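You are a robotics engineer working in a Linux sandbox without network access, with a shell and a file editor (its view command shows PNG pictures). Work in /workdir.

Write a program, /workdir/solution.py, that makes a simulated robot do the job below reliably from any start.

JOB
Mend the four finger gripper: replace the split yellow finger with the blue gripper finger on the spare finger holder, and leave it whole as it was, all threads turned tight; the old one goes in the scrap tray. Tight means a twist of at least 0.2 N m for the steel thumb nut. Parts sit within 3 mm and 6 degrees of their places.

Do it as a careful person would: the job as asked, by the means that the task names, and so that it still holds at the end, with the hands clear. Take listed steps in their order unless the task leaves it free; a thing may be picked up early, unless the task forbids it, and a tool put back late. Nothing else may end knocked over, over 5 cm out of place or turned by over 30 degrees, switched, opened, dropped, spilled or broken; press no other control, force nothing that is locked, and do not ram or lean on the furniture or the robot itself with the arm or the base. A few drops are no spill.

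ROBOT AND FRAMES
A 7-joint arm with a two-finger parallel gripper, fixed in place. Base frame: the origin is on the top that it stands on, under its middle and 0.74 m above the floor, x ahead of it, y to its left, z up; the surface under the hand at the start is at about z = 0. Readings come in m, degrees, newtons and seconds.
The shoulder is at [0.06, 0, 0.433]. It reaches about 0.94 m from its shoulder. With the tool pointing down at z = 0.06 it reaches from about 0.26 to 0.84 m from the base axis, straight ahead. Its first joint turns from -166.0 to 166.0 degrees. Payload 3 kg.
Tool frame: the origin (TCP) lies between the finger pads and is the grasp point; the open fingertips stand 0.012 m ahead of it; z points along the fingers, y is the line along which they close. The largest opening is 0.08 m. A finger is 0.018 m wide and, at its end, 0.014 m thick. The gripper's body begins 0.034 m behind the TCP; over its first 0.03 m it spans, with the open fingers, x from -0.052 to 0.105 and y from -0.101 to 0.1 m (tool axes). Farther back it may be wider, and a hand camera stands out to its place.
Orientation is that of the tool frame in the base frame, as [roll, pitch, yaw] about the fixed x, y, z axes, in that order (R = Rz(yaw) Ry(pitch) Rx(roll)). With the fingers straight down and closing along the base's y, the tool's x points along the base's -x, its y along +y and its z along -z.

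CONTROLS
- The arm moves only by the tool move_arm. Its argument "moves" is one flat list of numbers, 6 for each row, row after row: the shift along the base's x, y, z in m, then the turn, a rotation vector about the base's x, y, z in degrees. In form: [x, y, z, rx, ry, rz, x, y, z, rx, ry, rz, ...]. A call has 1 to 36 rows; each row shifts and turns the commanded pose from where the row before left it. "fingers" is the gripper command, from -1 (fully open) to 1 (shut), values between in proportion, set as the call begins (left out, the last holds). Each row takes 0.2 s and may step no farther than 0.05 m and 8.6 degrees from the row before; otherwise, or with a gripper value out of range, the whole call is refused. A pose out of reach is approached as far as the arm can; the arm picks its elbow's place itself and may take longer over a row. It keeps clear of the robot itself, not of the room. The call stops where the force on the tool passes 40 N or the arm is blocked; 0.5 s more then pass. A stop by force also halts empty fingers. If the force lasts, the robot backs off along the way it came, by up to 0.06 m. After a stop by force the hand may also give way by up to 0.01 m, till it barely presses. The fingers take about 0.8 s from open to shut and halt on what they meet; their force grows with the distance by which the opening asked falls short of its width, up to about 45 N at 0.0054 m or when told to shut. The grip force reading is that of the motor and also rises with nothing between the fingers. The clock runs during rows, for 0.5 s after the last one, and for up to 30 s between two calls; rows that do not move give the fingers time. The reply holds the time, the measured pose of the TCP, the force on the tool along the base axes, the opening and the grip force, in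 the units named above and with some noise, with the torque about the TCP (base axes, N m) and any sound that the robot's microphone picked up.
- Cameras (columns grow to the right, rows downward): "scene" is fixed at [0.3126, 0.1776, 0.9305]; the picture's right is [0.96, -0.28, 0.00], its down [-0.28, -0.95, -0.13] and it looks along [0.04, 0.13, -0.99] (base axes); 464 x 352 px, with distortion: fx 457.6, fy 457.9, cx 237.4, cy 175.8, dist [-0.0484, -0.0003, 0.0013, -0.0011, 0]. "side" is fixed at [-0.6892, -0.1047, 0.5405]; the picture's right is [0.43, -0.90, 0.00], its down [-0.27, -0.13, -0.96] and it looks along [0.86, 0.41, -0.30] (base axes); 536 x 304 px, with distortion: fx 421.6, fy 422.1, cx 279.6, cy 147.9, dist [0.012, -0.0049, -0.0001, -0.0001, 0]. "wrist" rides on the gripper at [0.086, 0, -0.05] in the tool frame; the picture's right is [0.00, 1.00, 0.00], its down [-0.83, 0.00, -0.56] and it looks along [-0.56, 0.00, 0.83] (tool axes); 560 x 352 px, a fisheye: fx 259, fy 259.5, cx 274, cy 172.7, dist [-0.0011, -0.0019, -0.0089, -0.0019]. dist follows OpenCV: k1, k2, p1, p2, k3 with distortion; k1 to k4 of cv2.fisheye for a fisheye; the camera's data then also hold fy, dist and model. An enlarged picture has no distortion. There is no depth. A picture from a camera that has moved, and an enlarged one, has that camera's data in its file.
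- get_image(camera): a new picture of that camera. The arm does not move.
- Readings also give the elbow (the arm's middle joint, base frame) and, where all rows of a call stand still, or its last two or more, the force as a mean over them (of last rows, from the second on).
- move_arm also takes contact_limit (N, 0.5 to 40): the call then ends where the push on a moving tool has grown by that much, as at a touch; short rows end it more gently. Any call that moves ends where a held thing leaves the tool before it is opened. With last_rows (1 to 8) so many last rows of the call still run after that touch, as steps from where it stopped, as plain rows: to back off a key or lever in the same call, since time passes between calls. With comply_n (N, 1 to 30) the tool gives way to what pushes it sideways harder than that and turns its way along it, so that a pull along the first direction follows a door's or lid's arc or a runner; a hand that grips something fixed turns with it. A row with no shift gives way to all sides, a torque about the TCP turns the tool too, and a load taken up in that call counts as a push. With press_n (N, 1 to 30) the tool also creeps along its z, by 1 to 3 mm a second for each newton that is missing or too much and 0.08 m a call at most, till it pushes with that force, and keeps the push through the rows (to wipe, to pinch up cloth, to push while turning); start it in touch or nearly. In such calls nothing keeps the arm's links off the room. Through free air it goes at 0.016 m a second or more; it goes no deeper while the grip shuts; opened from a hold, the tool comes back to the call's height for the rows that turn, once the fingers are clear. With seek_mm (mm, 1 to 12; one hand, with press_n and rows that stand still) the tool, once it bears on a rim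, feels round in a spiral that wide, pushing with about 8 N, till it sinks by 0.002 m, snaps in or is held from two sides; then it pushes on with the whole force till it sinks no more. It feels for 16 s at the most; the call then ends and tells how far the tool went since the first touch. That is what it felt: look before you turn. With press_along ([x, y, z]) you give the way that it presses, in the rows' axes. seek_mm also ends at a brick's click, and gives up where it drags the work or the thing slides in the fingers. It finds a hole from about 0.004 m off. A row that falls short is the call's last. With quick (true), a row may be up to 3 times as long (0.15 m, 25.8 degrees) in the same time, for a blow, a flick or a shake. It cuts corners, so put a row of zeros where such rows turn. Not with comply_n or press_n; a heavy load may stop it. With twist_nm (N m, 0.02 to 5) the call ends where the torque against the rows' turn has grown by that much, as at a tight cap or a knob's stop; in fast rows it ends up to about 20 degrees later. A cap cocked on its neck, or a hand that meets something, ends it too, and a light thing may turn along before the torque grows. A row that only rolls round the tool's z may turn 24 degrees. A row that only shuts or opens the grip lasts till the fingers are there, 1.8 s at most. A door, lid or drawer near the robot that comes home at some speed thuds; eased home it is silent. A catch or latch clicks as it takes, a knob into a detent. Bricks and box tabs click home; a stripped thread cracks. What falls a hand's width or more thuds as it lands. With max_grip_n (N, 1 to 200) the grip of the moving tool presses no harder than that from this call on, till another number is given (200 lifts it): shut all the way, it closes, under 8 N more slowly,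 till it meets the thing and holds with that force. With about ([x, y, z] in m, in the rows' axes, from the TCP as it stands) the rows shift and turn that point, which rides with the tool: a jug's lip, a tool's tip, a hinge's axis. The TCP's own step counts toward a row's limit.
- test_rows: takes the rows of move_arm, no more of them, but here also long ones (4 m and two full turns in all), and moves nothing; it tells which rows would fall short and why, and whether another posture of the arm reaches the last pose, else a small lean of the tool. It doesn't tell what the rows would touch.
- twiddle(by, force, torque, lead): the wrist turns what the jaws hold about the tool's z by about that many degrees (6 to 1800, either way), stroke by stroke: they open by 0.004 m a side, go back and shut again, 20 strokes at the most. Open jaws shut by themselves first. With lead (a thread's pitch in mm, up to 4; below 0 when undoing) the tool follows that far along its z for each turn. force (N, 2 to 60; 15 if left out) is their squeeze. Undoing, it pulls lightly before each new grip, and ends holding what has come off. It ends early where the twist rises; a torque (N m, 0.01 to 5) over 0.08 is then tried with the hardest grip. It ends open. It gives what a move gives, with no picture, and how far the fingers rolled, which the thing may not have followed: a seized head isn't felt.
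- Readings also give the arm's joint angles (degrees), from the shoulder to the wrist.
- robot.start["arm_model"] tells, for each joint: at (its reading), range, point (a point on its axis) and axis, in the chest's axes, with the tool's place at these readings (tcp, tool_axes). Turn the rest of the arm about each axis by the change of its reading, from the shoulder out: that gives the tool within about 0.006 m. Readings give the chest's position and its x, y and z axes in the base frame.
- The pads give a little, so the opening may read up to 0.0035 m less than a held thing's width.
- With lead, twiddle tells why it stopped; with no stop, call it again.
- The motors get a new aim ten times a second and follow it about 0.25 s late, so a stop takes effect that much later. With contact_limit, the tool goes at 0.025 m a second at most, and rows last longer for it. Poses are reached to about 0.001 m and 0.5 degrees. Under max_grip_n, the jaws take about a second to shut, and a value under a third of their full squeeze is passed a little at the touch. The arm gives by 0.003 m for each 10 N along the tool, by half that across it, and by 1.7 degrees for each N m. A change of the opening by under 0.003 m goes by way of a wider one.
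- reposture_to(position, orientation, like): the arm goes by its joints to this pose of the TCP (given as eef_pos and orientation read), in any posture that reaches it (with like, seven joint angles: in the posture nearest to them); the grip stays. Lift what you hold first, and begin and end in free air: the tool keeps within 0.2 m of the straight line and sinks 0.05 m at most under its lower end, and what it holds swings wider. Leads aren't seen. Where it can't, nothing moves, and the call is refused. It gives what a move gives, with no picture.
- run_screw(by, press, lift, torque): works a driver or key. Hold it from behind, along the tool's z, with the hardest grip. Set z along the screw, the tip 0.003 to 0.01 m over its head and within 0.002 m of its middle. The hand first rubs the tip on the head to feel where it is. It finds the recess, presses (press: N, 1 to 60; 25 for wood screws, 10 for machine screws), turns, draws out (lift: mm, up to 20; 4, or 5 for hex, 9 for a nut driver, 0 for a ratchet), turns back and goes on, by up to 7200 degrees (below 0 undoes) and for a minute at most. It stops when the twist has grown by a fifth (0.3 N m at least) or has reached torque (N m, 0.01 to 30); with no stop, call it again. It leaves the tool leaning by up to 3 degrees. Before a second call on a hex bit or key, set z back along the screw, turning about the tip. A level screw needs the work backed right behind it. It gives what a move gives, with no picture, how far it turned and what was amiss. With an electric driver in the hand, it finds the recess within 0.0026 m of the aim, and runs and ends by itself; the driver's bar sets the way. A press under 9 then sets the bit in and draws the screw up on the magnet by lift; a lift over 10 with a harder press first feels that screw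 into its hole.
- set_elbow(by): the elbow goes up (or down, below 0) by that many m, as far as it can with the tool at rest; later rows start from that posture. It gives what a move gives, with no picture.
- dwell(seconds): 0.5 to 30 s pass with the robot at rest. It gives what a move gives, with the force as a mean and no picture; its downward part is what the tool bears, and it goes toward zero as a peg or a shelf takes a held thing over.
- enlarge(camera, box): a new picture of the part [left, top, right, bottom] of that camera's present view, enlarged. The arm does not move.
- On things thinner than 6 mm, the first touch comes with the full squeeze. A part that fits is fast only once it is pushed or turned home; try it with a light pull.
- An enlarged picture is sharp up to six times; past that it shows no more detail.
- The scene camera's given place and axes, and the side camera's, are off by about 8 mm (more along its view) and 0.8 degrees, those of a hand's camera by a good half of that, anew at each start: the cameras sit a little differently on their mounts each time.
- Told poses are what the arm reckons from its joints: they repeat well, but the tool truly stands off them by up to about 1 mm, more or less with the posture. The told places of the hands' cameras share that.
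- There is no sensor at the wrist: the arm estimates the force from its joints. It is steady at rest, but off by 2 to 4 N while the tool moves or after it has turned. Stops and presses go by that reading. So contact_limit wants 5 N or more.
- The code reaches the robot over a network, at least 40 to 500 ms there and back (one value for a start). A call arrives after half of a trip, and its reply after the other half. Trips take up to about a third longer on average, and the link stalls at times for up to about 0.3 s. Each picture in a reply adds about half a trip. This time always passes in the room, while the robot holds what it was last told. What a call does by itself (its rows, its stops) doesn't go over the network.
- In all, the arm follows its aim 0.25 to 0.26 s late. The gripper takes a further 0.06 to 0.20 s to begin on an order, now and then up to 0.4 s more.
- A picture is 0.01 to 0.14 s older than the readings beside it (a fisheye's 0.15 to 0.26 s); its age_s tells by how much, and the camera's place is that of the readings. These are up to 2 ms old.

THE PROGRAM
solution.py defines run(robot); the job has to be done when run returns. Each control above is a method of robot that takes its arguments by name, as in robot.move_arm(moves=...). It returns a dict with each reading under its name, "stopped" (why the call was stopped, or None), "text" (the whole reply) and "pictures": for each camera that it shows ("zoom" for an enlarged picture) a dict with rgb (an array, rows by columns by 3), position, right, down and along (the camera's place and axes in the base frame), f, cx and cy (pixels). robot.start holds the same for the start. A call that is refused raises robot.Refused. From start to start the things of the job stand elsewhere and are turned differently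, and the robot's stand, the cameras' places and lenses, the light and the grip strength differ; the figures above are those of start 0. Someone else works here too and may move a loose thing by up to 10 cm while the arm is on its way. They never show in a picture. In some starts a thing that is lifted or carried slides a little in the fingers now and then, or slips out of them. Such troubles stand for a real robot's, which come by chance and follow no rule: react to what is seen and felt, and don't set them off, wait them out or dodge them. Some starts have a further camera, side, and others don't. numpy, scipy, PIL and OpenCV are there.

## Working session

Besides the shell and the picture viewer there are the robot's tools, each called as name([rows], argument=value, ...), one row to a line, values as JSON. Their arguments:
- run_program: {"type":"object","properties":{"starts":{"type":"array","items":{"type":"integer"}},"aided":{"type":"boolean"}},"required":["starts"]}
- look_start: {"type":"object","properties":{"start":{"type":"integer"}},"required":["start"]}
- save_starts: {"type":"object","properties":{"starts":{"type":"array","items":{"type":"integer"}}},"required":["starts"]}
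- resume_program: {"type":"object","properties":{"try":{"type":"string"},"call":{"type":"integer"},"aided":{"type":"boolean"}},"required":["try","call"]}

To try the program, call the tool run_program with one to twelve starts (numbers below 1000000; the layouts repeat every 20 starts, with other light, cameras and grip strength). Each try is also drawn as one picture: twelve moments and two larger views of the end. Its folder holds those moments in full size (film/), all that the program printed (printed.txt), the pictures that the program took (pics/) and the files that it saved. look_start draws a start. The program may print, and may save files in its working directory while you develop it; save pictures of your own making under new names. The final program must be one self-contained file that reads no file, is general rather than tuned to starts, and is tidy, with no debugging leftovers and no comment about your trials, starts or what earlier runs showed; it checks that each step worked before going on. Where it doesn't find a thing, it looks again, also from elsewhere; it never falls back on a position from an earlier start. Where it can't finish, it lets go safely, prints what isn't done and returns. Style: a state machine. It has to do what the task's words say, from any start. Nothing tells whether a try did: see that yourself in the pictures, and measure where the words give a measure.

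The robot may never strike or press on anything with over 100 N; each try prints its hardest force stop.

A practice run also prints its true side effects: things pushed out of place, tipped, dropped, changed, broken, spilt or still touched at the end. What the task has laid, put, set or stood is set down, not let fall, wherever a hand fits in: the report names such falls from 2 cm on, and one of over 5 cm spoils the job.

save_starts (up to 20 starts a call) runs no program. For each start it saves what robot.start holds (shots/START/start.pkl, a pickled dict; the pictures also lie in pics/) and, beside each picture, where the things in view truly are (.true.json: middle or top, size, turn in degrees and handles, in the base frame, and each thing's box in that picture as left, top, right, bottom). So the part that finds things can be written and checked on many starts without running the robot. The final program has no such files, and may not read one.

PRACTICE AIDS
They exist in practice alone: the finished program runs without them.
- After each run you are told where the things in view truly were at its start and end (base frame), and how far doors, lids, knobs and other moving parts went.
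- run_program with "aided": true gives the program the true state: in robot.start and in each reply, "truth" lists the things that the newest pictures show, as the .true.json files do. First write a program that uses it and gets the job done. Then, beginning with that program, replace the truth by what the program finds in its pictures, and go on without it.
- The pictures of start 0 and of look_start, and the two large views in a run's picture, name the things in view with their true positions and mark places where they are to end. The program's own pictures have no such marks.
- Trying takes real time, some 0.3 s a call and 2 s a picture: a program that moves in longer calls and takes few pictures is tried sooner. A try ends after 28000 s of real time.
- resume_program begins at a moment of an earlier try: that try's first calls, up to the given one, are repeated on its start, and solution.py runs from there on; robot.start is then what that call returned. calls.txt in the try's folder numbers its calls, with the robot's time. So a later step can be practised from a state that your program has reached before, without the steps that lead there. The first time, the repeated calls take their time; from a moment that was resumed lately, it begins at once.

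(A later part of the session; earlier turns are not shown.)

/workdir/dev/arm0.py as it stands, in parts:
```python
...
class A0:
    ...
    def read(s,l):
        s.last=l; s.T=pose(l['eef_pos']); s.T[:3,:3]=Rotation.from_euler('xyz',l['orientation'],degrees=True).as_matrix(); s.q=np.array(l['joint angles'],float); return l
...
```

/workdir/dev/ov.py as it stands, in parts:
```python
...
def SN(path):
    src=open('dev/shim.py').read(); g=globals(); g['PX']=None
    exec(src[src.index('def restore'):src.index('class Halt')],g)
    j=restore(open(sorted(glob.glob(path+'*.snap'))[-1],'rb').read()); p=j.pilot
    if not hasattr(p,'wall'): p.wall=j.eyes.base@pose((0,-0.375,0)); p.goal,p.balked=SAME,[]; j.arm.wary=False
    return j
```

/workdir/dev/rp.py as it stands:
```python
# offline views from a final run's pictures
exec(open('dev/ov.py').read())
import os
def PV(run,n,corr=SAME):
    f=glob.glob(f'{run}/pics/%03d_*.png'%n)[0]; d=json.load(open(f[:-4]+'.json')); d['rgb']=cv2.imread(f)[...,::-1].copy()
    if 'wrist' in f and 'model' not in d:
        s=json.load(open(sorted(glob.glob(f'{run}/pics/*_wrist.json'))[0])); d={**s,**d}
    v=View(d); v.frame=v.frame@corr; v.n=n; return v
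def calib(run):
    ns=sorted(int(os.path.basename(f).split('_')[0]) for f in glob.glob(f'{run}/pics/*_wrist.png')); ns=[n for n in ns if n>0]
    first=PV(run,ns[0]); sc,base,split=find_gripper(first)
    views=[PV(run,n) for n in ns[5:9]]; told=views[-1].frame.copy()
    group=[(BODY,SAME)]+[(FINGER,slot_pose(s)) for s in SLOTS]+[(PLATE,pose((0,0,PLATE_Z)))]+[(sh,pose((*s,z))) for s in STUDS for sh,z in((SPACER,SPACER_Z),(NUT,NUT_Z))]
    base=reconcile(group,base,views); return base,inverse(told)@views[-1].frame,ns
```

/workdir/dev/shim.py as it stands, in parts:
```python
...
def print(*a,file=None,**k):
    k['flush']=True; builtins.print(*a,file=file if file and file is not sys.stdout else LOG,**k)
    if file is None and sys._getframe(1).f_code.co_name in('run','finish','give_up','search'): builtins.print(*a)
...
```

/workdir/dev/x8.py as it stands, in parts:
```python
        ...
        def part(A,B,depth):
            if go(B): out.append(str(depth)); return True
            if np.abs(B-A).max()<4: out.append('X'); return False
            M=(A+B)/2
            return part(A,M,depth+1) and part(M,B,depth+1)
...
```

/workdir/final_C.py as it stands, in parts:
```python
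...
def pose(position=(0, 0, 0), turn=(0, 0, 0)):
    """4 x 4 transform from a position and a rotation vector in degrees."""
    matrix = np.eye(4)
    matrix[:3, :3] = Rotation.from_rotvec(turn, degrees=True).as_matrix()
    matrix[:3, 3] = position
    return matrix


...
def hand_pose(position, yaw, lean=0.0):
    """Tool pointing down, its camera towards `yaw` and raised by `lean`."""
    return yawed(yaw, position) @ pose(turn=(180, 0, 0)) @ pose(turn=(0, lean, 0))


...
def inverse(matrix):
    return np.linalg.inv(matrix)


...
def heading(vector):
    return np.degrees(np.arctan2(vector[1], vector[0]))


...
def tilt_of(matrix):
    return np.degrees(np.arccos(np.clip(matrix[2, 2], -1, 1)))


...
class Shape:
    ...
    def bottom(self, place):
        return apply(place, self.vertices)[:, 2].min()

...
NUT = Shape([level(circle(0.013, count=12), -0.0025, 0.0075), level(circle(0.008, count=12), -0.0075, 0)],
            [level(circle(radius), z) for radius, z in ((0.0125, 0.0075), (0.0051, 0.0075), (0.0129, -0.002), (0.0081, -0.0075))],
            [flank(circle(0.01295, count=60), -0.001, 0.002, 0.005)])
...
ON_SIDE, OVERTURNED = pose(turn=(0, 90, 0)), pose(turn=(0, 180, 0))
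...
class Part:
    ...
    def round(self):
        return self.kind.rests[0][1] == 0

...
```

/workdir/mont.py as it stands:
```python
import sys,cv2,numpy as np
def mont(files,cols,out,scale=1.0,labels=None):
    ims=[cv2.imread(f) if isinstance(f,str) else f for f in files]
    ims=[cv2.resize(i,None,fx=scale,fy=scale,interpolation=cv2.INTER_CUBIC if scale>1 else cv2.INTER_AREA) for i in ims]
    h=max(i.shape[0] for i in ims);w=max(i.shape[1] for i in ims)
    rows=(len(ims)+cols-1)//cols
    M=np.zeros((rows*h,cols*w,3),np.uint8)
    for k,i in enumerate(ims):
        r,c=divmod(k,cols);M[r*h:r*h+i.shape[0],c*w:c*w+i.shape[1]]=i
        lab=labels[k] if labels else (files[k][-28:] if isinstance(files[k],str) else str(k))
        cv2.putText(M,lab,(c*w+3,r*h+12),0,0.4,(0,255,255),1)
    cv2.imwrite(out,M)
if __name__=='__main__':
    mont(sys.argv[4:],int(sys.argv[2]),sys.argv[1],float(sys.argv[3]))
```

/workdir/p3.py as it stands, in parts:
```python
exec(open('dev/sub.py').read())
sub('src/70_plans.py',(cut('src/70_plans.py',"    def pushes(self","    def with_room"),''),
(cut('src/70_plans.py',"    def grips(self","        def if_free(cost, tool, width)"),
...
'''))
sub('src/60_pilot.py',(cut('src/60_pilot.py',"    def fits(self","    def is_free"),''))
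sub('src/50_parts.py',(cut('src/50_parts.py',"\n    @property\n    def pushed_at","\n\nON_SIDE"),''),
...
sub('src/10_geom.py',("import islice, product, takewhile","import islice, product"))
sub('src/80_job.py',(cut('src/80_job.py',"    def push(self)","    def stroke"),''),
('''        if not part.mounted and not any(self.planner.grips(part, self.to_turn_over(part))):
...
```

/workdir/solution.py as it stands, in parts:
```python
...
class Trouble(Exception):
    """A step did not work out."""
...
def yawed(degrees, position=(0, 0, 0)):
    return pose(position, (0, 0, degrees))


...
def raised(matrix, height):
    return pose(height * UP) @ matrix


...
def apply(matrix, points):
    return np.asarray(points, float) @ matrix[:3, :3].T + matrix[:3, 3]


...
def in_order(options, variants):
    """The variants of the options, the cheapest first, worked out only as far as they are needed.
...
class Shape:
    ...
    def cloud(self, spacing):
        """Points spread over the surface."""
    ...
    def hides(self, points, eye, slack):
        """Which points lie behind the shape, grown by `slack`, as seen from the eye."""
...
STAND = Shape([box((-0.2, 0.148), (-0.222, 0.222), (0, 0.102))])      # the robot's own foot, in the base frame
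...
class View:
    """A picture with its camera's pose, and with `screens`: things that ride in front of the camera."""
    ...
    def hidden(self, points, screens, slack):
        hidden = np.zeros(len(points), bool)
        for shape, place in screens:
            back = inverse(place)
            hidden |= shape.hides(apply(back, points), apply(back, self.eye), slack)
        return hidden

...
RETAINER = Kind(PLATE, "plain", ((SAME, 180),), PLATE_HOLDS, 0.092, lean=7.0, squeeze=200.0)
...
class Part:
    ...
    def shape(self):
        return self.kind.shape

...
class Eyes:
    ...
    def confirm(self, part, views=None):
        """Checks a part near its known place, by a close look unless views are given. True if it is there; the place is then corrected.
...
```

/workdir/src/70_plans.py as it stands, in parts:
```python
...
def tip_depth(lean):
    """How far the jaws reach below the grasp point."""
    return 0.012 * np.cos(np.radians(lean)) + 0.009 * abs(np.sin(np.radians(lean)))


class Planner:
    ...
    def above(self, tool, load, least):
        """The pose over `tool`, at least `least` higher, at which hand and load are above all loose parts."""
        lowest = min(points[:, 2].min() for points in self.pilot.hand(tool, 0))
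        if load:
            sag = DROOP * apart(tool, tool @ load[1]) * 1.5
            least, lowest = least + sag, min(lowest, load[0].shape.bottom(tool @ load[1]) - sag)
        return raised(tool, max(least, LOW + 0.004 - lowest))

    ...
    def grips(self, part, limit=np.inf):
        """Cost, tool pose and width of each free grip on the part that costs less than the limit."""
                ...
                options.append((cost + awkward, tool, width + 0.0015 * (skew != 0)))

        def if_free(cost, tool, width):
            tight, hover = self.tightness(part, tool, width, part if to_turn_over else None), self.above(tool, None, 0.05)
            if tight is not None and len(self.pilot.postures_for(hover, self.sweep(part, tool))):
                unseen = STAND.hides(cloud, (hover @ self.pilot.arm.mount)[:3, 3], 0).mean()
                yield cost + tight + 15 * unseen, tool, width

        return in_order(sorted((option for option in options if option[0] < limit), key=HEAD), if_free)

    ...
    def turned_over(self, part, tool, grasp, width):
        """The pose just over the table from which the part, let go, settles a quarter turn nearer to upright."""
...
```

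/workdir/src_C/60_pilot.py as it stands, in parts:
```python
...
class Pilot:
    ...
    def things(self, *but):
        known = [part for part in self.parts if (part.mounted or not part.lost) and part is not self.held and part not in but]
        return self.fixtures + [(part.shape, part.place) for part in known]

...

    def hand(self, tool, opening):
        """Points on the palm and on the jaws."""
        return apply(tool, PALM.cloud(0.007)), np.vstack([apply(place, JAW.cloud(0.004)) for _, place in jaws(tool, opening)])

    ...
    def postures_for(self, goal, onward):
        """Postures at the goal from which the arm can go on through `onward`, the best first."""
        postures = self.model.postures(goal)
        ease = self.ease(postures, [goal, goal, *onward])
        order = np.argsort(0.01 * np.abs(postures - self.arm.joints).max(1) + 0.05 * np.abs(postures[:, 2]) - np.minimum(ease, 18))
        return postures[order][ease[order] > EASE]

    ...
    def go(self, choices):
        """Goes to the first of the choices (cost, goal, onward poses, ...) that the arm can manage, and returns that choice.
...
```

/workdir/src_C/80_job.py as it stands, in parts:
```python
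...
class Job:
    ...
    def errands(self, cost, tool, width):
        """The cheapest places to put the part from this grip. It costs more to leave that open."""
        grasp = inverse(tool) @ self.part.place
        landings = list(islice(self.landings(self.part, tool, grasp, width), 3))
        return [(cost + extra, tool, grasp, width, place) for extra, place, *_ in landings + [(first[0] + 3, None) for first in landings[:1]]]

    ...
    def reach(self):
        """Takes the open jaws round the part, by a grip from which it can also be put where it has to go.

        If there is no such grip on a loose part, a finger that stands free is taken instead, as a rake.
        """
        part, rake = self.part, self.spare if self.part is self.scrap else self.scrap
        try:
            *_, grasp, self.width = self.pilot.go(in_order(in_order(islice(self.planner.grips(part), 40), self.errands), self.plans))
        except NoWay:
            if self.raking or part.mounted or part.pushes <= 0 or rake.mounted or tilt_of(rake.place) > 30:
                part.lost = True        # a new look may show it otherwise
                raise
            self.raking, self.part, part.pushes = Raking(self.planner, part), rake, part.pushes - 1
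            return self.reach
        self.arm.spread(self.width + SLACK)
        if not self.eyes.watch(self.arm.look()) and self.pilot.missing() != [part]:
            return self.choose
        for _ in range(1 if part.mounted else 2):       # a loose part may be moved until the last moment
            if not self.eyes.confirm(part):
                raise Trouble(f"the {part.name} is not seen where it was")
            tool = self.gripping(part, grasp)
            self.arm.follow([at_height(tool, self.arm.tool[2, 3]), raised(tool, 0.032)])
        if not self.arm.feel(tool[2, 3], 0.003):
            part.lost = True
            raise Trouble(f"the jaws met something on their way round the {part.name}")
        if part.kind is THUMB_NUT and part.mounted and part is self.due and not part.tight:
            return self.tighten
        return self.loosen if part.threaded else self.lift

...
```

```bash
cd /workdir; lst(){ ls runs/058_start$1/pics/*.png | sed 's/.*\///' | sort -n | sed "s#^#runs/058_start$1/pics/#"; }; lst 577 | tail -14 | tr '\n' ' '; echo; lst 562 | sed 's/.*\///;s/.png//;s/_zoom/z/;s/_wrist/w/' | awk '$1+0>640' | tr '\n' ' '; python3 mont.py v/a.png 6 0.5 $(lst 577 | tail -18) $(lst 562 | tail -18)
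```

```text
runs/058_start577/pics/1382_zoom.png runs/058_start577/pics/1385_zoom.png runs/058_start577/pics/1390_wrist.png runs/058_start577/pics/1393_zoom.png runs/058_start577/pics/1396_zoom.png runs/058_start577/pics/1400_wrist.png runs/058_start577/pics/1401_zoom.png runs/058_start577/pics/1404_zoom.png runs/058_start577/pics/1410_wrist.png runs/058_start577/pics/1413_zoom.png runs/058_start577/pics/1416_zoom.png runs/058_start577/pics/1420_wrist.png runs/058_start577/pics/1423_zoom.png runs/058_start577/pics/1426_zoom.png 
645z 650w 651z 654z 662z 679z 683w 684z 688z 694w 697z 700z 719w 720z 723z 730w 733z 736z 740w 741z 744z 750w 754z 757z 776w 777z 782w 785z 789z 793w 794z 797z 805w 806z 814z 834w 835z 840w 843z 846z 850w 851z 856w 860z 863z 867w 868z 871z 883w 886z 890z 893w 896w 908w 912z 915z 918z 921z 927w 928z 931z 938z 948w 951z 954z 957z 962z 966z 969z 972w 975z 978z 982w 983z 984z 993z 997w 1001w 1026w 1027z 1030z 1040w 1043z 1046z 1068w 1069z 1072z 1080w 1081z 1091w 1094z 1097z 1102w 1103z 1106z 1114w 1115z 1136w 1139z 1143z 1146z 1149z 1175w 1176z 1179z 1187w 1188z 1197w 1200z 1204z 1208z 1211z 1215w 1216z 1221w 1224z 1247z 1278w 1279z 1282z 1291w 1292z 1301w 1304z 1307z 1311w 1312z 1315z 1323w 1324z 1335w 1338z 1341z 1344z 1347z 1350w 1353z 1356z 1359z 1362z 1367w 1368z 1371z 1379w 1380z 1390w 1393z 1396z 1400w 1401z 1404z 1412w 1413z 1422w 1425z 1428z 1433w 1434z 1437z 1445w 1446z 1456w 1459z 1462z 
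```

View /workdir/v/a.png

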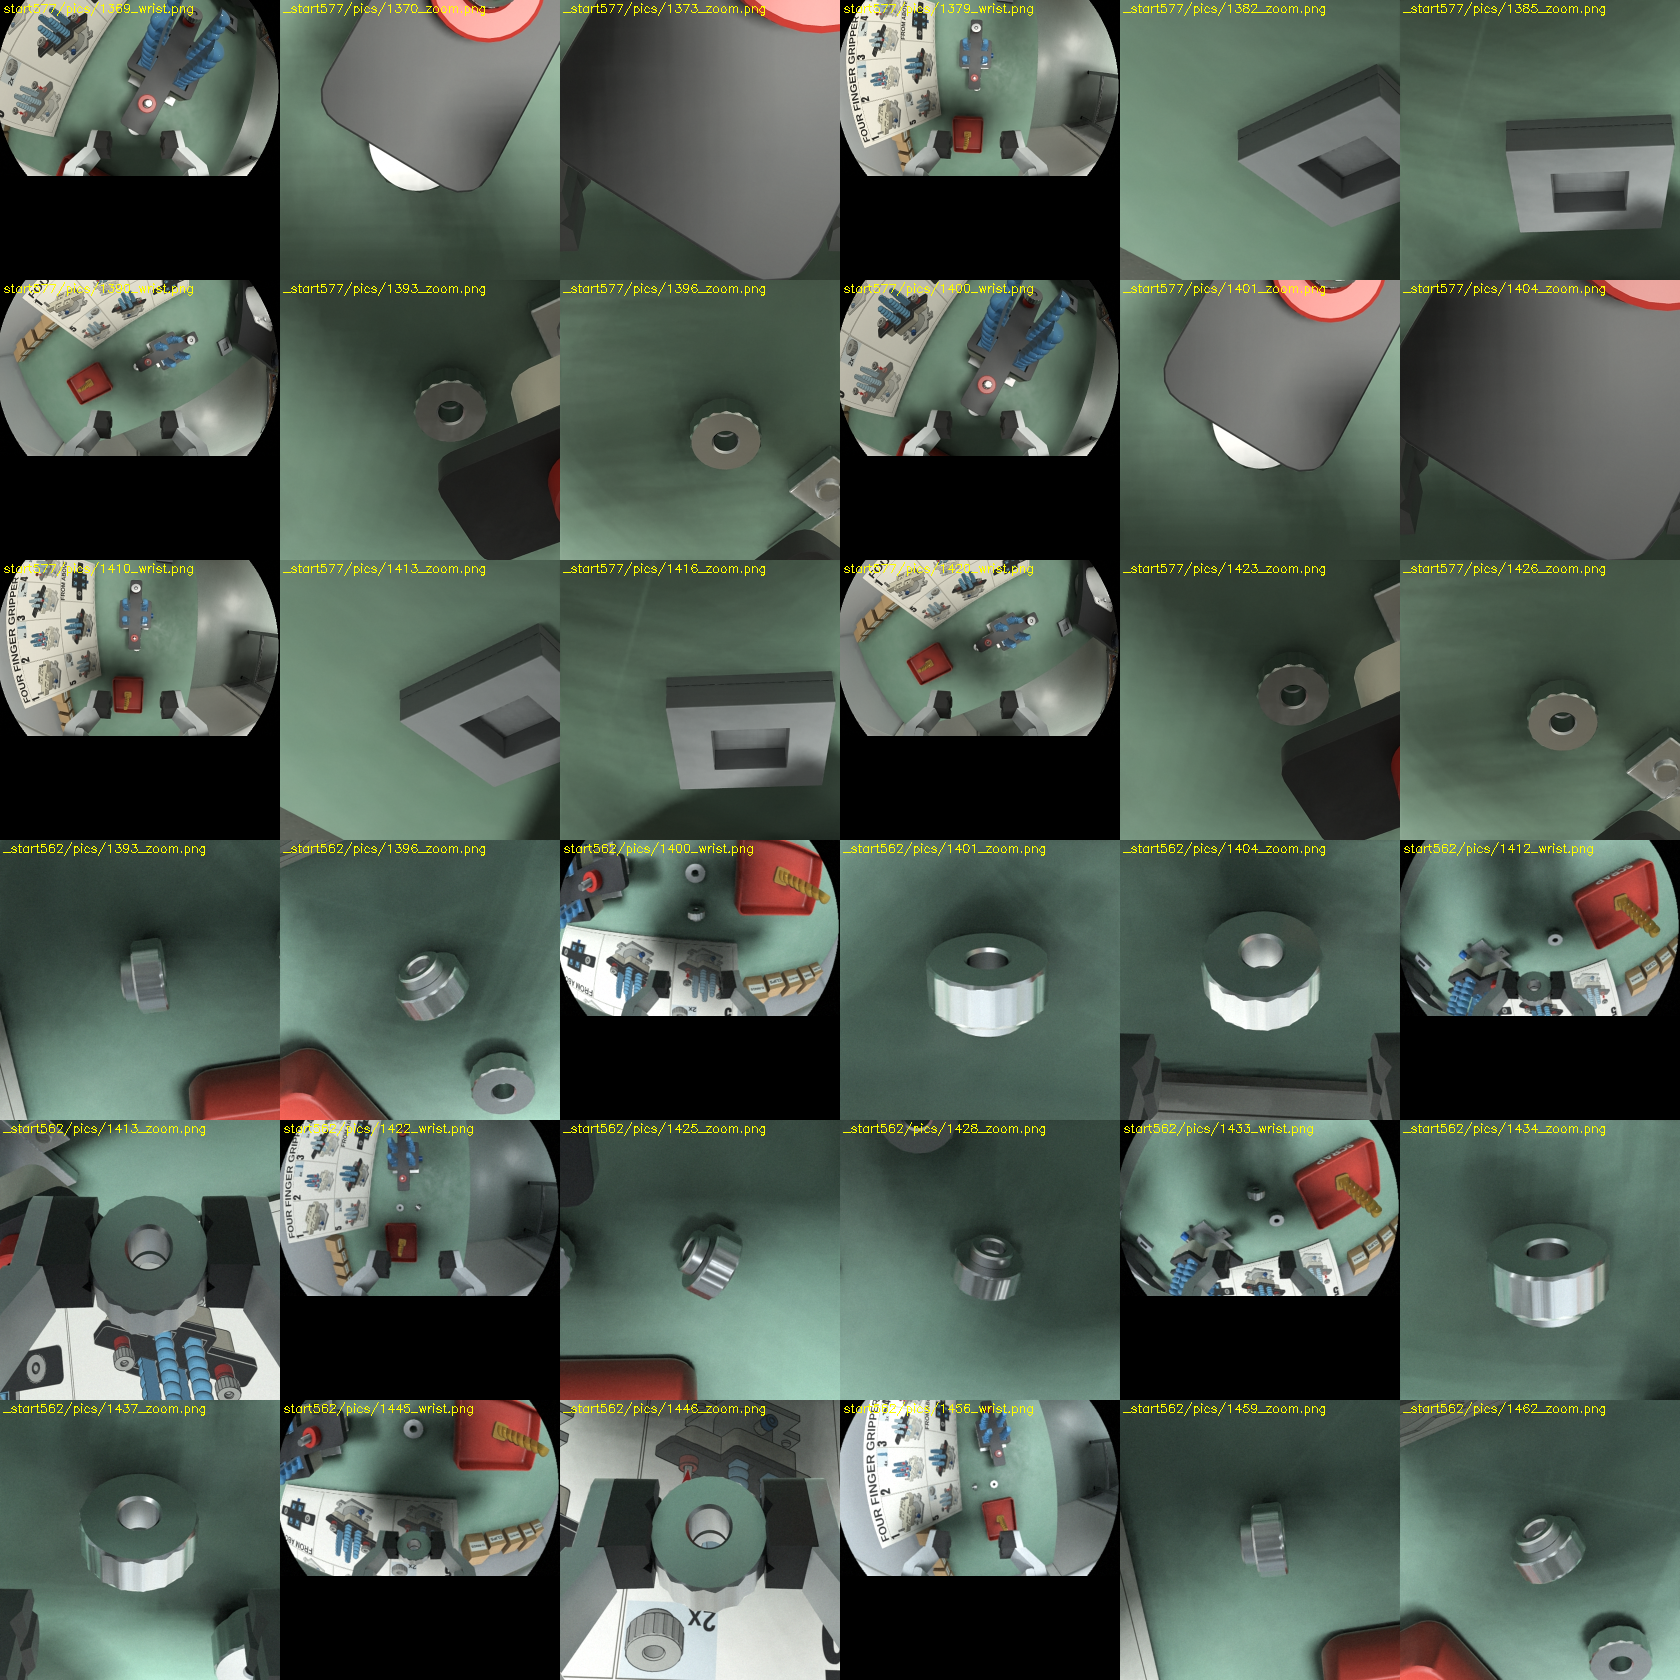

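```bash
cd /workdir && cat > t121.py <<'E'
exec(open('dev/rp.py').read())
j=SN(sorted(glob.glob('runs/054_*/s*_reach.snap'))[0][:-5]); M=j.arm.mount
run='runs/058_start562'
for n in (1027,1030,1069,1072,1081,1103,1106,1115,1176,1179,1188,1279,1282,1292,1312,1315,1324,1368,1371,1380,1401,1404,1413,1434,1437,1446):
    T=PV(run,n).frame@inverse(M); print(n,T[:3,3].round(3),'yaw %.0f lean %.0f'%(heading(T[:3,0]),np.degrees(np.arctan2(T[2,0],-T[2,2]))))
nut=j.parts[-1]; nut.place=pose((0.5,0.4,0.013))@ON_SIDE
for lean in (-26,-15,0,18,35,46):
  for yaw in (0,180):
    tool=hand_pose((0.5+0.002,0.4,max(0.013,0.0012+tip_depth(lean))),yaw,lean); g=inverse(tool)@nut.place
    t=j.planner.turned_over(nut,tool,g,0.0256)
    if t is not None:
        T=t@inverse(g); print(lean,yaw,'tilt %.0f fall %.4f newlean %.0f'%(tilt_of(t),NUT.bottom(t),np.degrees(np.arctan2(T[2,0],-T[2,2]))))
    else: print(lean,yaw,None)
E
python3 t121.py; P=runs/058_start562/pics; python3 mont.py v/a.png 6 0.45 $P/{688,697,700,720,723,741,744,777,794,797,806,835,851,868,871,928,931,938,983,993,1027,1030,1072,1081}_zoom.png
```

```text
1027 [0.171 0.256 0.137] yaw -16 lean -26
1030 [0.172 0.256 0.051] yaw -15 lean -26
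1069 [0.179 0.262 0.128] yaw -105 lean 46
1072 [0.179 0.262 0.042] yaw -105 lean 46
1081 [0.304 0.189 0.142] yaw -106 lean -30
1103 [0.3   0.183 0.131] yaw 74 lean 18
1106 [0.301 0.184 0.045] yaw 74 lean 18
1115 [0.248 0.24  0.132] yaw 45 lean 18
1176 [0.247 0.241 0.131] yaw 43 lean 18
1179 [0.247 0.24  0.044] yaw 44 lean 18
1188 [0.309 0.156 0.133] yaw 104 lean 18
1279 [0.311 0.156 0.13 ] yaw 104 lean 0
1282 [0.31  0.157 0.044] yaw 104 lean 0
1292 [0.582 0.341 0.133] yaw 134 lean -0
1312 [0.581 0.342 0.131] yaw 134 lean 0
1315 [0.583 0.341 0.046] yaw 134 lean 0
1324 [0.495 0.424 0.133] yaw 104 lean -0
1368 [0.495 0.423 0.131] yaw 92 lean -0
1371 [0.492 0.423 0.046] yaw 98 lean -0
1380 [0.581 0.341 0.133] yaw 132 lean 0
1401 [0.58  0.342 0.131] yaw 133 lean 0
1404 [0.581 0.341 0.045] yaw 133 lean 0
1413 [0.495 0.424 0.132] yaw 102 lean -0
1434 [0.494 0.424 0.131] yaw 101 lean -0
1437 [0.495 0.426 0.045] yaw 103 lean 0
1446 [0.585 0.339 0.134] yaw 132 lean -0
-26 0 tilt 14 fall 0.0040 newlean 50
-26 180 None
-15 0 None
-15 180 None
0 0 None
0 180 None
18 0 None
18 180 None
35 0 None
35 180 None
46 0 None
46 180 tilt 16 fall 0.0040 newlean -28
```

View /workdir/v/a.png

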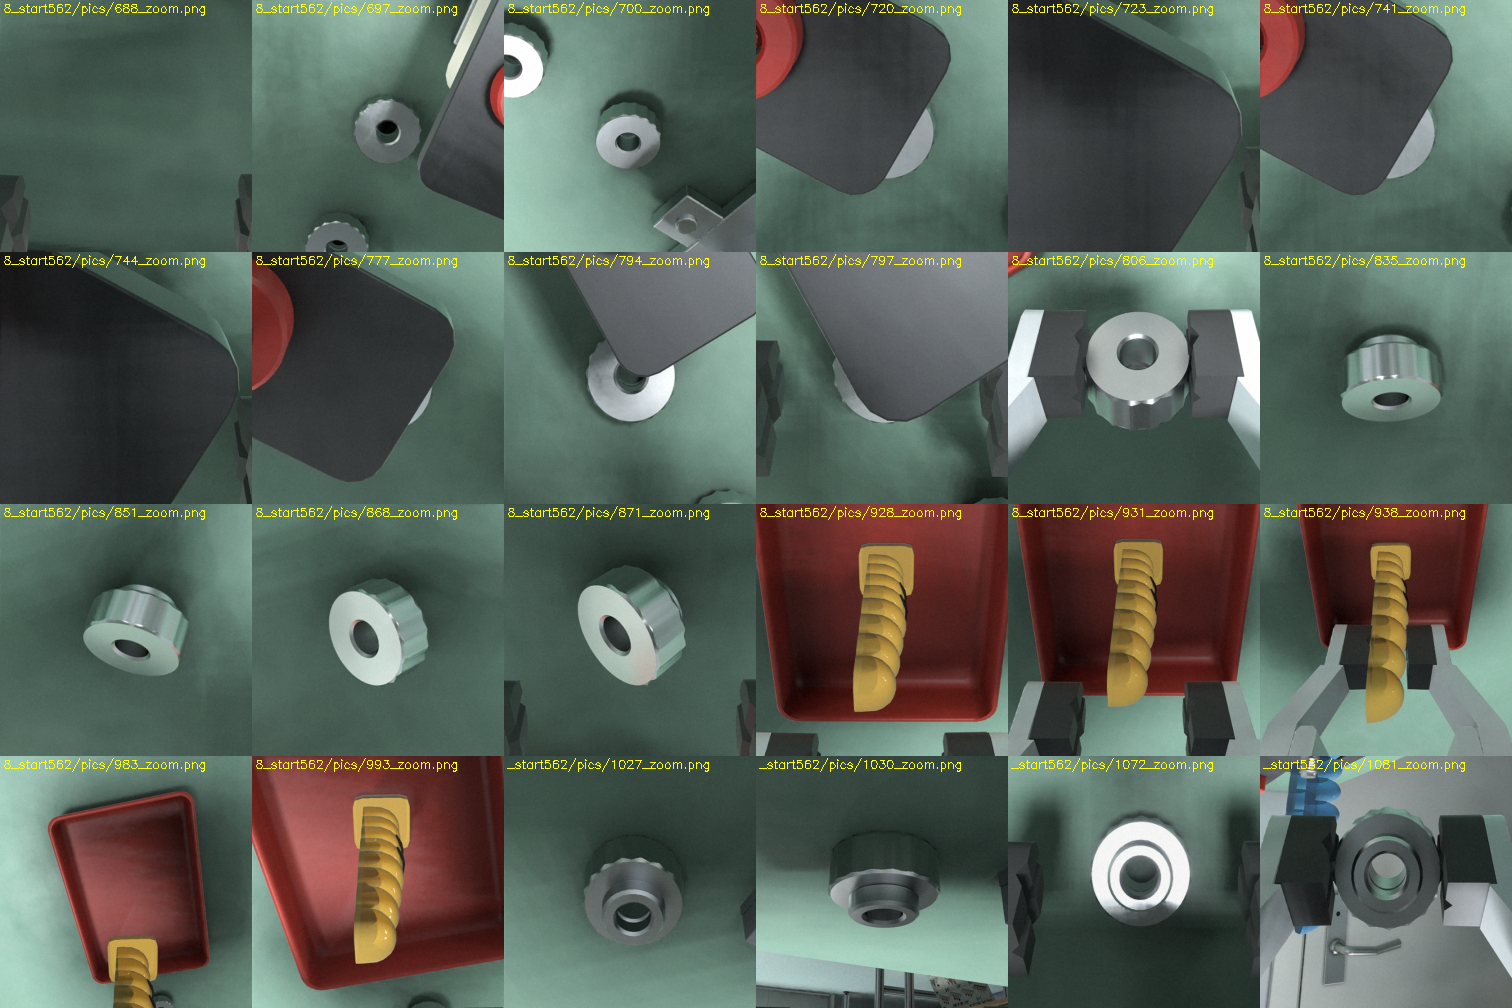

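```bash
cd /workdir && python3 - <<'E'
p='src/60_pilot.py'; s=open(p).read()
s=s.replace('''    def hand(self, tool, opening):
''','''    def unseen(self, part, tool):
        """The share of a small loose part that other things hide from the wrist camera at this pose of the tool."""
        if part.mounted or part.kind is RETAINER:
            return 0.0
        view = View(self.arm.wrist_picture, tool @ self.arm.mount)
        return view.hidden(apply(part.place, part.shape.cloud(0.005)), self.things(part), -0.0005).mean()

    def hand(self, tool, opening):
''',1)
open(p,'w').write(s)
p='src/70_plans.py'; s=open(p).read()
old=s[s.index("                unseen = STAND.hides("):s.index("        return in_order(sorted((option for option in options if option[0] < limit)")]
s=s.replace(old,"""                yield cost + tight + 8 * max(0.0, self.pilot.unseen(part, hover) - 0.15), tool, width

""")
open(p,'w').write(s)
p='src/80_job.py'; s=open(p).read()
old="            if not self.eyes.confirm(part):\n                raise Trouble(f\"the {part.name} is not seen where it was\")"
assert old in s
s=s.replace(old,"            if self.pilot.unseen(part, self.arm.tool) < 0.3 and not self.eyes.confirm(part):\n                raise Trouble(f\"the {part.name} is not seen where it was\")")
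old="        If there is no such grip on a loose part,"
s=s.replace(old,"        Where something else hides the part from the camera, the jaws go by the last look at it.\n"+old)
open(p,'w').write(s)
E
python3 build.py final && cp solution.py final_D.py
cat > t122.py <<'E'
exec(open('dev/rp.py').read())
k=int(sys.argv[1])
def dry(j):
    j.arm.follow=lambda way: None
    j.pilot.change_posture=lambda goal,onward: len(j.pilot.postures_for(goal,onward))>0
if k==0:
    f=sorted(glob.glob('runs/049_start417/s*_reach.snap'))[-1]; f=sorted(glob.glob('runs/050_start437/s*_reach.snap')+glob.glob('runs/048_start337/s*_reach.snap'))[0]
    fs=sorted(glob.glob('runs/048_start337/s*_reach.snap')); j=SN(fs[-1][:-5]); print(j.part.name); dry(j)
    j.part.place=pose((0.441,0.401,0.0075)); M=j.arm.mount
    for n in (1401,1404): print(n,j.pilot.unseen(j.part,PV('runs/058_start577',n).frame@inverse(M)))
    for c,t,w in islice(j.planner.grips(j.part),6): print('%.1f yaw %.0f lean %.0f'%(c,heading(t[:3,0]),np.degrees(np.arctan2(t[2,0],-t[2,2]))),'%.2f %.2f'%(j.pilot.unseen(j.part,j.planner.above(t,None,0.05)),j.pilot.unseen(j.part,raised(t,0.032))))
    t0=time.time(); ch=j.pilot.go(in_order(in_order(islice(j.planner.grips(j.part),40),j.errands),j.plans)); print('chosen',ch[0],heading(ch[1][:3,0]),j.pilot.unseen(j.part,ch[1]),time.time()-t0)
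else:
    fs=sorted(glob.glob('runs/048_start322/s*_reach.snap')); j=SN(fs[-2][:-5]); print(j.part.name); dry(j); p=j.part
    j.parts[-1].place=pose((0.535,0.385,0.0075))
    for xy,yaw in (((0.58,0.341),133),((0.495,0.424),102)):
        p.place=yawed(yaw,(*xy,0.013))@ON_SIDE; t0=time.time()
        for c,t,w in islice(j.planner.grips(p),12):
            g=inverse(t)@p.place; tu=j.planner.turned_over(p,t,g,w) is not None
            print('  %.1f yaw %.0f lean %.0f'%(c,heading(t[:3,0]),np.degrees(np.arctan2(t[2,0],-t[2,2]))),tu,[round(e[0],1) for e in j.errands(c,t,w)] if c<15 else '',flush=True)
        print(time.time()-t0)
E
timeout 50 python3 t122.py 0 > o1.txt 2>&1 & timeout 50 python3 t122.py 1 > o2.txt 2>&1; wait; cat o1.txt o2.txt
```

```text
unused names []
unused members []
longest line 150
far thumb nut
1401 0.754601226993865
1404 1.0
8.4 yaw -106 lean 44 0.71 1.00
11.3 yaw -106 lean 49 0.52 0.79
12.5 yaw -113 lean 44 0.72 1.00
15.3 yaw -113 lean 49 0.54 0.82
35.6 yaw -113 lean 34 0.97 1.00
chosen 8.402951724472539 -105.65159136554445 0.7055214723926381 3.099421977996826
near thumb nut
  0.7 yaw 133 lean 18 False [np.float64(16.5), np.float64(16.5), np.float64(16.5), np.float64(19.5)]
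  0.8 yaw 133 lean 0 False [np.float64(15.1), np.float64(15.4), np.float64(16.1), np.float64(18.1)]
  20.7 yaw 118 lean 18 False 
  20.8 yaw 148 lean 0 False 
  20.9 yaw 148 lean 18 False 
  21.2 yaw 118 lean 0 False 
  22.7 yaw 133 lean 0 False 
  22.7 yaw 133 lean 18 False 
  22.8 yaw 133 lean -15 False 
  23.0 yaw -47 lean 18 False 
  42.7 yaw 148 lean 0 False 
  42.7 yaw 148 lean 18 False 
2.3171684741973877
  0.5 yaw 102 lean 0 False [np.float64(13.8), np.float64(14.3), np.float64(14.4), np.float64(16.8)]
  0.6 yaw 102 lean -15 False [np.float64(15.0), np.float64(15.9), np.float64(15.9), np.float64(18.0)]
  0.9 yaw 102 lean -26 True [np.float64(14.2), np.float64(14.6), np.float64(14.6), np.float64(17.2)]
  1.3 yaw -78 lean 18 False [np.float64(15.9), np.float64(16.3), np.float64(16.4), np.float64(18.9)]
  1.3 yaw -78 lean 0 False [np.float64(16.7), np.float64(16.8), np.float64(16.8), np.float64(19.7)]
  1.8 yaw -78 lean 35 False [np.float64(17.0), np.float64(17.0), np.float64(17.0), np.float64(20.0)]
  1.8 yaw -78 lean -15 False [np.float64(17.2), np.float64(17.3), np.float64(17.5), np.float64(20.2)]
  20.6 yaw 87 lean -15 False 
  20.6 yaw 117 lean -15 False 
  20.8 yaw 87 lean 0 False 
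  20.8 yaw 117 lean 0 False 
  20.9 yaw 87 lean -26 True 
4.455151796340942
```

```bash
cd /workdir; ls; diff -q solution.py final_D.py; grep -n "costs += 6" -B25 -A25 src/70_plans.py
```

```text
build.py
c543.pkl
c550.pkl
c553.pkl
d1.txt
d2.txt
dall.txt
dev
drift.npy
dry.py
dryall.sh
e1.py
e10.py
e11.py
e2.py
e3.py
e4.py
e5.py
e6.py
e7.py
e8.py
e9.py
fcases.pkl
final_A.py
final_B.py
final_C.py
final_D.py
mont.py
nooks.json
o1.txt
o2.txt
p1.py
p2.py
p3.py
pics
push0.pkl
push1.pkl
rk0.pkl
rk1.pkl
runs
shots
solution.py
src
src_0440
src_0930
src_1200
src_1400
src_1530
src_1630
src_1815
src_1900
src_A
src_B
src_C
src_push
start0
t1.py
t10.py
t100.py
t101.py
t102.py
t103.py
t104.py
t105.py
t106.py
t107.py
t108.py
t109.py
t11.py
t110.py
t111.py
t112.py
t113.py
t114.py
t115.py
t116.py
t117.py
t118.py
t119.py
t12.py
t120.py
t121.py
t122.py
t13.py
t14.py
t15.py
t16.py
t17.py
t18.py
t19.py
t2.py
t20.py
t21.py
t22.py
t23.py
t24.py
t25.py
t26.py
t27.py
t28.py
t29.py
t3.py
t30.py
t31.py
t4.py
t40.py
t41.py
t42.py
t43.py
t44.py
t45.py
t46.py
t47.py
t48.py
t49.py
t5.py
t50.py
t51.py
t52.py
t53.py
t54.py
t55.py
t56.py
t57.py
t58.py
t59.py
t6.py
t60.py
t61.py
t62.py
t63.py
t64.py
t65.py
t66.py
t67.py
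t68.py
t69.py
t7.py
t70.py
t71.py
t72.py
t73.py
t74.py
t75.py
t76.py
t77.py
t78.py
t79.py
t8.py
t80.py
t81.py
t82.py
t83.py
t84.py
t85.py
t86.py
t87.py
t88.py
t89.py
t9.py
t90.py
t91.py
t92.py
t93.py
t94.py
t95.py
t96.py
t97.py
t98.py
t99.py
tips0.pkl
tips1.pkl
tr.py
v
102-            turn = self.inward(part) - heading((part.seat @ inverse(grasp))[:3, 0])
103-            options = [(extra / 180, spun(part.seat, turn + extra)) for extra in (0, 180)]
104-        return self.with_room(part, grasp, width, options)
105-
106-    def in_tray(self, part, tool, grasp, width):
107-        options, held = [], tool @ grasp
108-        for spin in range(-180, 180, 30):
109-            place = spun(levelled(held) if tilt_of(held) < 30 else held, spin)
110-            place = pose(self.tray.place[:3, 3] - part.shape.middle(place)) @ place
111-            options.append((abs(spin) / 90, raised(place, TRAY_FLOOR - part.shape.bottom(place))))
112-        return self.with_room(part, grasp, width, options, 0.004)
113-
114-    def on_table(self, part, tool, grasp, width):
115-        """Places on the bare table near by. A part that lies wrongly comes to rest one quarter turn nearer to upright.
116-
117-        If this grip doesn't allow for that, it is moved as it lies, to where there is room for a better one.
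118-        """
119-        held = tool @ grasp
120-        turned = self.turned_over(part, tool, grasp, width) if tilt_of(held) > 30 else None
121-        rest = self.lowered(part, held if tilt_of(held) > 30 else levelled(held), grasp, width, -0.002) if turned is None else turned
122-        steps = np.arange(-0.4, 0.41, 0.02)
123-        spots = apply(self.eyes.base, [(x, y, 0) for x in steps for y in steps]) * (1, 1, 0)
124-        costs = 7 * np.linalg.norm(spots[:, :2] - held[:2, 3], axis=1)
125-        costs += 12 * np.maximum(0, 0.12 - np.linalg.norm(spots - self.tray.place[:3, 3], axis=1))
126-        if turned is None and tilt_of(held) > 30:
127:            costs += 6 + 100 * np.maximum(0, 0.06 - np.linalg.norm(spots[:, :2] - part.place[:2, 3], axis=1))
128-        if part.shape is FINGER:
129-            costs += 30 * np.maximum(0, 0.18 - np.linalg.norm(spots - self.eyes.base[:3, 3], axis=1))
130-        if part.kind is not RETAINER:
131-            costs += 8 * np.maximum(0, apply(inverse(self.pilot.leaflet), spots)[:, 1] - 0.12)      # away from the table's edge
132-            if self.kept is not None:
133-                beside = (np.abs(apply(inverse(self.kept), spots)[:, :2]) - (0.102, 0.045)).max(1)
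134-                costs += np.interp(beside, (0.035, 0.04, 0.1), (5, 1, 0))
135-        options = []
136-        for spin in (0, 30, -30, 60, -60, 90, -90):
137-            place = pose((*-rest[:2, 3], 0)) @ spun(rest, spin)
138-            room = self.eyes.map.room(apply(place, part.shape.vertices[::3]) + spots[:, None]).min(1)
139-            reach = np.linalg.norm(spots[:, :2] + (place @ inverse(grasp))[:2, 3] - SHOULDER, axis=1)
140-            total = costs + abs(spin) / 90 + 30 * np.maximum(0, 0.05 - room) + 15 * np.maximum(0, np.abs(reach - 0.5) - 0.12)
141-            options += [(total[i], pose(spots[i]) @ place) for i in np.flatnonzero((room > 0.012) & (np.abs(reach - 0.52) < 0.24))]
142-        return self.with_room(part, grasp, width, options, 0.02 if part.kind is RETAINER else 0.029, weight=6.0)
143-
144-    def lowered(self, part, place, grasp, width, margin):
145-        """The held part's pose, taken down until it, the palm or, but for the margin, the jaws meet the table."""
146-        palm, tips = self.pilot.hand(place @ inverse(grasp), width + SLACK)
147-        return raised(place, -min(part.shape.bottom(place), palm[:, 2].min() - 0.0035, tips[:, 2].min() - margin))
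148-
149-    def turned_over(self, part, tool, grasp, width):
150-        """The pose just over the table from which the part, let go, settles a quarter turn nearer to upright."""
151-        wanted = 90 if tilt_of(tool @ grasp) > 135 else 0
152-        lean = np.degrees(np.arctan2(tool[2, 0], -tool[2, 2]))
```

```bash
cd /workdir; sed -i 's/costs += 6 + 100 \* np.maximum/costs += 12 + 100 * np.maximum/' src/70_plans.py && python3 build.py final && diff solution.py final_D.py; python3 -c "import solution; print(solution.run)"; cp solution.py final_E.py; wc solution.py
```

```text
unused names []
unused members []
longest line 150
1573c1573
<             costs += 12 + 100 * np.maximum(0, 0.06 - np.linalg.norm(spots[:, :2] - part.place[:2, 3], axis=1))
---
>             costs += 6 + 100 * np.maximum(0, 0.06 - np.linalg.norm(spots[:, :2] - part.place[:2, 3], axis=1))
<function run at 0x7f27ae413920>
  2118  14089 116206 solution.py
```

run_program(starts=[572,574,575])

```text
start 572: the program ran to its end; ended at 1830 s after 948 calls; force stops 0; side effects: none; picture: runs/059_start572/film.png
truly, at the start (base frame, m): blue gripper finger middle [0.332, 0.247, 0.115], turned 135.0 degrees; blue gripper finger middle [0.29, 0.069, 0.049], turned -118.0 degrees; blue gripper finger middle [0.368, 0.212, 0.115], turned -45.0 degrees; blue gripper finger middle [0.339, 0.184, 0.115], turned -45.0 degrees; retainer plate middle [0.336, 0.216, 0.076], turned -135.0 degrees; red spacer middle [0.384, 0.264, 0.085], turned -135.0 degrees; red spacer middle [0.288, 0.168, 0.085], turned -135.0 degrees; steel thumb nut middle [0.384, 0.264, 0.097], turned -135.0 degrees; steel thumb nut middle [0.288, 0.168, 0.097], turned -135.0 degrees; split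 yellow finger middle [0.304, 0.219, 0.115], turned 135.0 degrees; mend scrap top [0.555, 0.407, 0.004], turned -135.0 degrees; gripper leaflet middle [0.506, 0.067, 0.133], turned -140.0 degrees; stock carton middle [0.336, -0.209, 0.03], turned -134.0 degrees
truly, at the end (base frame, m): blue gripper finger middle [0.332, 0.248, 0.115], turned 135.0 degrees; blue gripper finger middle [0.304, 0.219, 0.115], turned 135.0 degrees; blue gripper finger middle [0.368, 0.212, 0.115], turned -45.0 degrees; blue gripper finger middle [0.34, 0.184, 0.115], turned -45.0 degrees; retainer plate middle [0.336, 0.215, 0.076], turned -135.0 degrees; red spacer middle [0.384, 0.263, 0.085], turned -164.0 degrees; red spacer middle [0.288, 0.167, 0.085], turned -136.0 degrees; steel thumb nut middle [0.384, 0.264, 0.097], turned 154.0 degrees; steel thumb nut middle [0.288, 0.168, 0.097], turned 170.0 degrees; split yellow finger middle [0.557, 0.406, 0.053], turned 135.0 degrees; mend scrap top [0.555, 0.407, 0.004], turned -135.0 degrees; scrap tray middle [0.555, 0.407, 0.015], turned -135.0 degrees; stock carton middle [0.76, 0.216, 0.035], turned -138.0 degrees; gripper leaflet middle [0.506, 0.067, 0.133], turned -140.0 degrees; stock carton middle [0.804, 0.26, 0.025], turned -133.0 degrees; stock carton middle [0.848, 0.303, 0.03], turned -135.0 degrees
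Done: the spare finger is in, both nuts are tight and the split finger is in the scrap tray.

start 574: the program ran to its end; ended at 1712 s after 960 calls; force stops 0; side effects: none; picture: runs/059_start574/film.png
truly, at the start (base frame, m): blue gripper finger middle [0.332, 0.247, 0.115], turned 135.0 degrees; blue gripper finger middle [0.274, 0.358, 0.049], turned -47.0 degrees; blue gripper finger middle [0.368, 0.212, 0.115], turned -45.0 degrees; blue gripper finger middle [0.339, 0.184, 0.115], turned -45.0 degrees; retainer plate middle [0.336, 0.216, 0.076], turned -135.0 degrees; red spacer middle [0.384, 0.264, 0.085], turned -135.0 degrees; red spacer middle [0.288, 0.168, 0.085], turned -135.0 degrees; steel thumb nut middle [0.384, 0.264, 0.097], turned -135.0 degrees; steel thumb nut middle [0.288, 0.168, 0.097], turned -135.0 degrees; split yellow finger middle [0.304, 0.219, 0.115], turned 135.0 degrees; mend scrap top [0.555, 0.407, 0.004], turned -135.0 degrees; gripper leaflet middle [0.464, 0.038, 0.133], turned -136.0 degrees
truly, at the end (base frame, m): blue gripper finger middle [0.332, 0.248, 0.115], turned 135.0 degrees; blue gripper finger middle [0.304, 0.219, 0.115], turned 135.0 degrees; blue gripper finger middle [0.368, 0.212, 0.115], turned -45.0 degrees; blue gripper finger middle [0.34, 0.184, 0.115], turned -45.0 degrees; retainer plate middle [0.337, 0.215, 0.076], turned -135.0 degrees; red spacer middle [0.384, 0.263, 0.085], turned -137.0 degrees; red spacer middle [0.288, 0.167, 0.085], turned 44.0 degrees; steel thumb nut middle [0.384, 0.264, 0.097], turned 162.0 degrees; steel thumb nut middle [0.288, 0.168, 0.097], turned -143.0 degrees; split yellow finger middle [0.555, 0.408, 0.053], turned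 135.0 degrees; mend scrap top [0.555, 0.407, 0.004], turned -135.0 degrees; scrap tray middle [0.555, 0.407, 0.015], turned -135.0 degrees; stock carton middle [0.76, 0.216, 0.035], turned -138.0 degrees; stock carton middle [0.804, 0.26, 0.025], turned -133.0 degrees; gripper leaflet middle [0.464, 0.038, 0.133], turned -136.0 degrees; stock carton middle [0.848, 0.303, 0.03], turned -135.0 degrees
reach: the near spacer is not seen where it was
Done: the spare finger is in, both nuts are tight and the split finger is in the scrap tray.

start 575: the program ran to its end; ended at 2107 s after 1011 calls; force stops 0; side effects: none; picture: runs/059_start575/film.png
truly, at the start (base frame, m): blue gripper finger middle [0.368, 0.354, 0.115], turned 135.0 degrees; blue gripper finger middle [0.201, 0.307, 0.049], turned 93.0 degrees; blue gripper finger middle [0.403, 0.318, 0.115], turned -45.0 degrees; blue gripper finger middle [0.375, 0.29, 0.115], turned -45.0 degrees; retainer plate middle [0.371, 0.322, 0.076], turned -135.0 degrees; red spacer middle [0.419, 0.37, 0.085], turned -135.0 degrees; red spacer middle [0.323, 0.274, 0.085], turned -135.0 degrees; steel thumb nut middle [0.419, 0.37, 0.097], turned -135.0 degrees; steel thumb nut middle [0.323, 0.274, 0.097], turned -135.0 degrees; split yellow finger middle [0.339, 0.325, 0.115], turned 135.0 degrees; mend scrap top [0.59, 0.513, 0.004], turned -135.0 degrees; gripper leaflet middle [0.522, 0.139, 0.133], turned -139.0 degrees; scrap tray middle [0.59, 0.513, 0.015], turned -135.0 degrees; spare finger holder middle [0.131, 0.223, 0.007], turned -135.0 degrees
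truly, at the end (base frame, m): blue gripper finger middle [0.368, 0.354, 0.115], turned 135.0 degrees; blue gripper finger middle [0.34, 0.325, 0.115], turned 135.0 degrees; blue gripper finger middle [0.403, 0.318, 0.115], turned -45.0 degrees; blue gripper finger middle [0.375, 0.29, 0.115], turned -45.0 degrees; retainer plate middle [0.372, 0.321, 0.076], turned -135.0 degrees; red spacer middle [0.42, 0.369, 0.085], turned -96.0 degrees; red spacer middle [0.324, 0.273, 0.085], turned -161.0 degrees; steel thumb nut middle [0.419, 0.37, 0.097], turned 179.0 degrees; steel thumb nut middle [0.323, 0.274, 0.097], turned -78.0 degrees; split yellow finger middle [0.591, 0.512, 0.015], turned 5.0 degrees; mend scrap top [0.591, 0.513, 0.004], turned -135.0 degrees; scrap tray middle [0.591, 0.513, 0.015], turned -135.0 degrees; stock carton middle [0.795, 0.322, 0.035], turned -138.0 degrees; stock carton middle [0.839, 0.366, 0.025], turned -133.0 degrees; gripper leaflet middle [0.522, 0.139, 0.133], turned -139.0 degrees; stock carton middle [0.883, 0.409, 0.03], turned -135.0 degrees
carry: the part slipped out of the jaws
Done: the spare finger is in, both nuts are tight and the split finger is in the scrap tray.
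```

```bash
cd /workdir; cmp solution.py final_E.py && echo same; for s in 572 574 575; do echo == $s; cat runs/059_start$s/printed.txt; done; grep -n -i "twiddle" runs/059_start575/calls.txt | tail -5
```

```text
same
== 572
Done: the spare finger is in, both nuts are tight and the split finger is in the scrap tray.
== 574
reach: the near spacer is not seen where it was
Done: the spare finger is in, both nuts are tight and the split finger is in the scrap tray.
== 575
carry: the part slipped out of the jaws
Done: the spare finger is in, both nuts are tight and the split finger is in the scrap tray.
```

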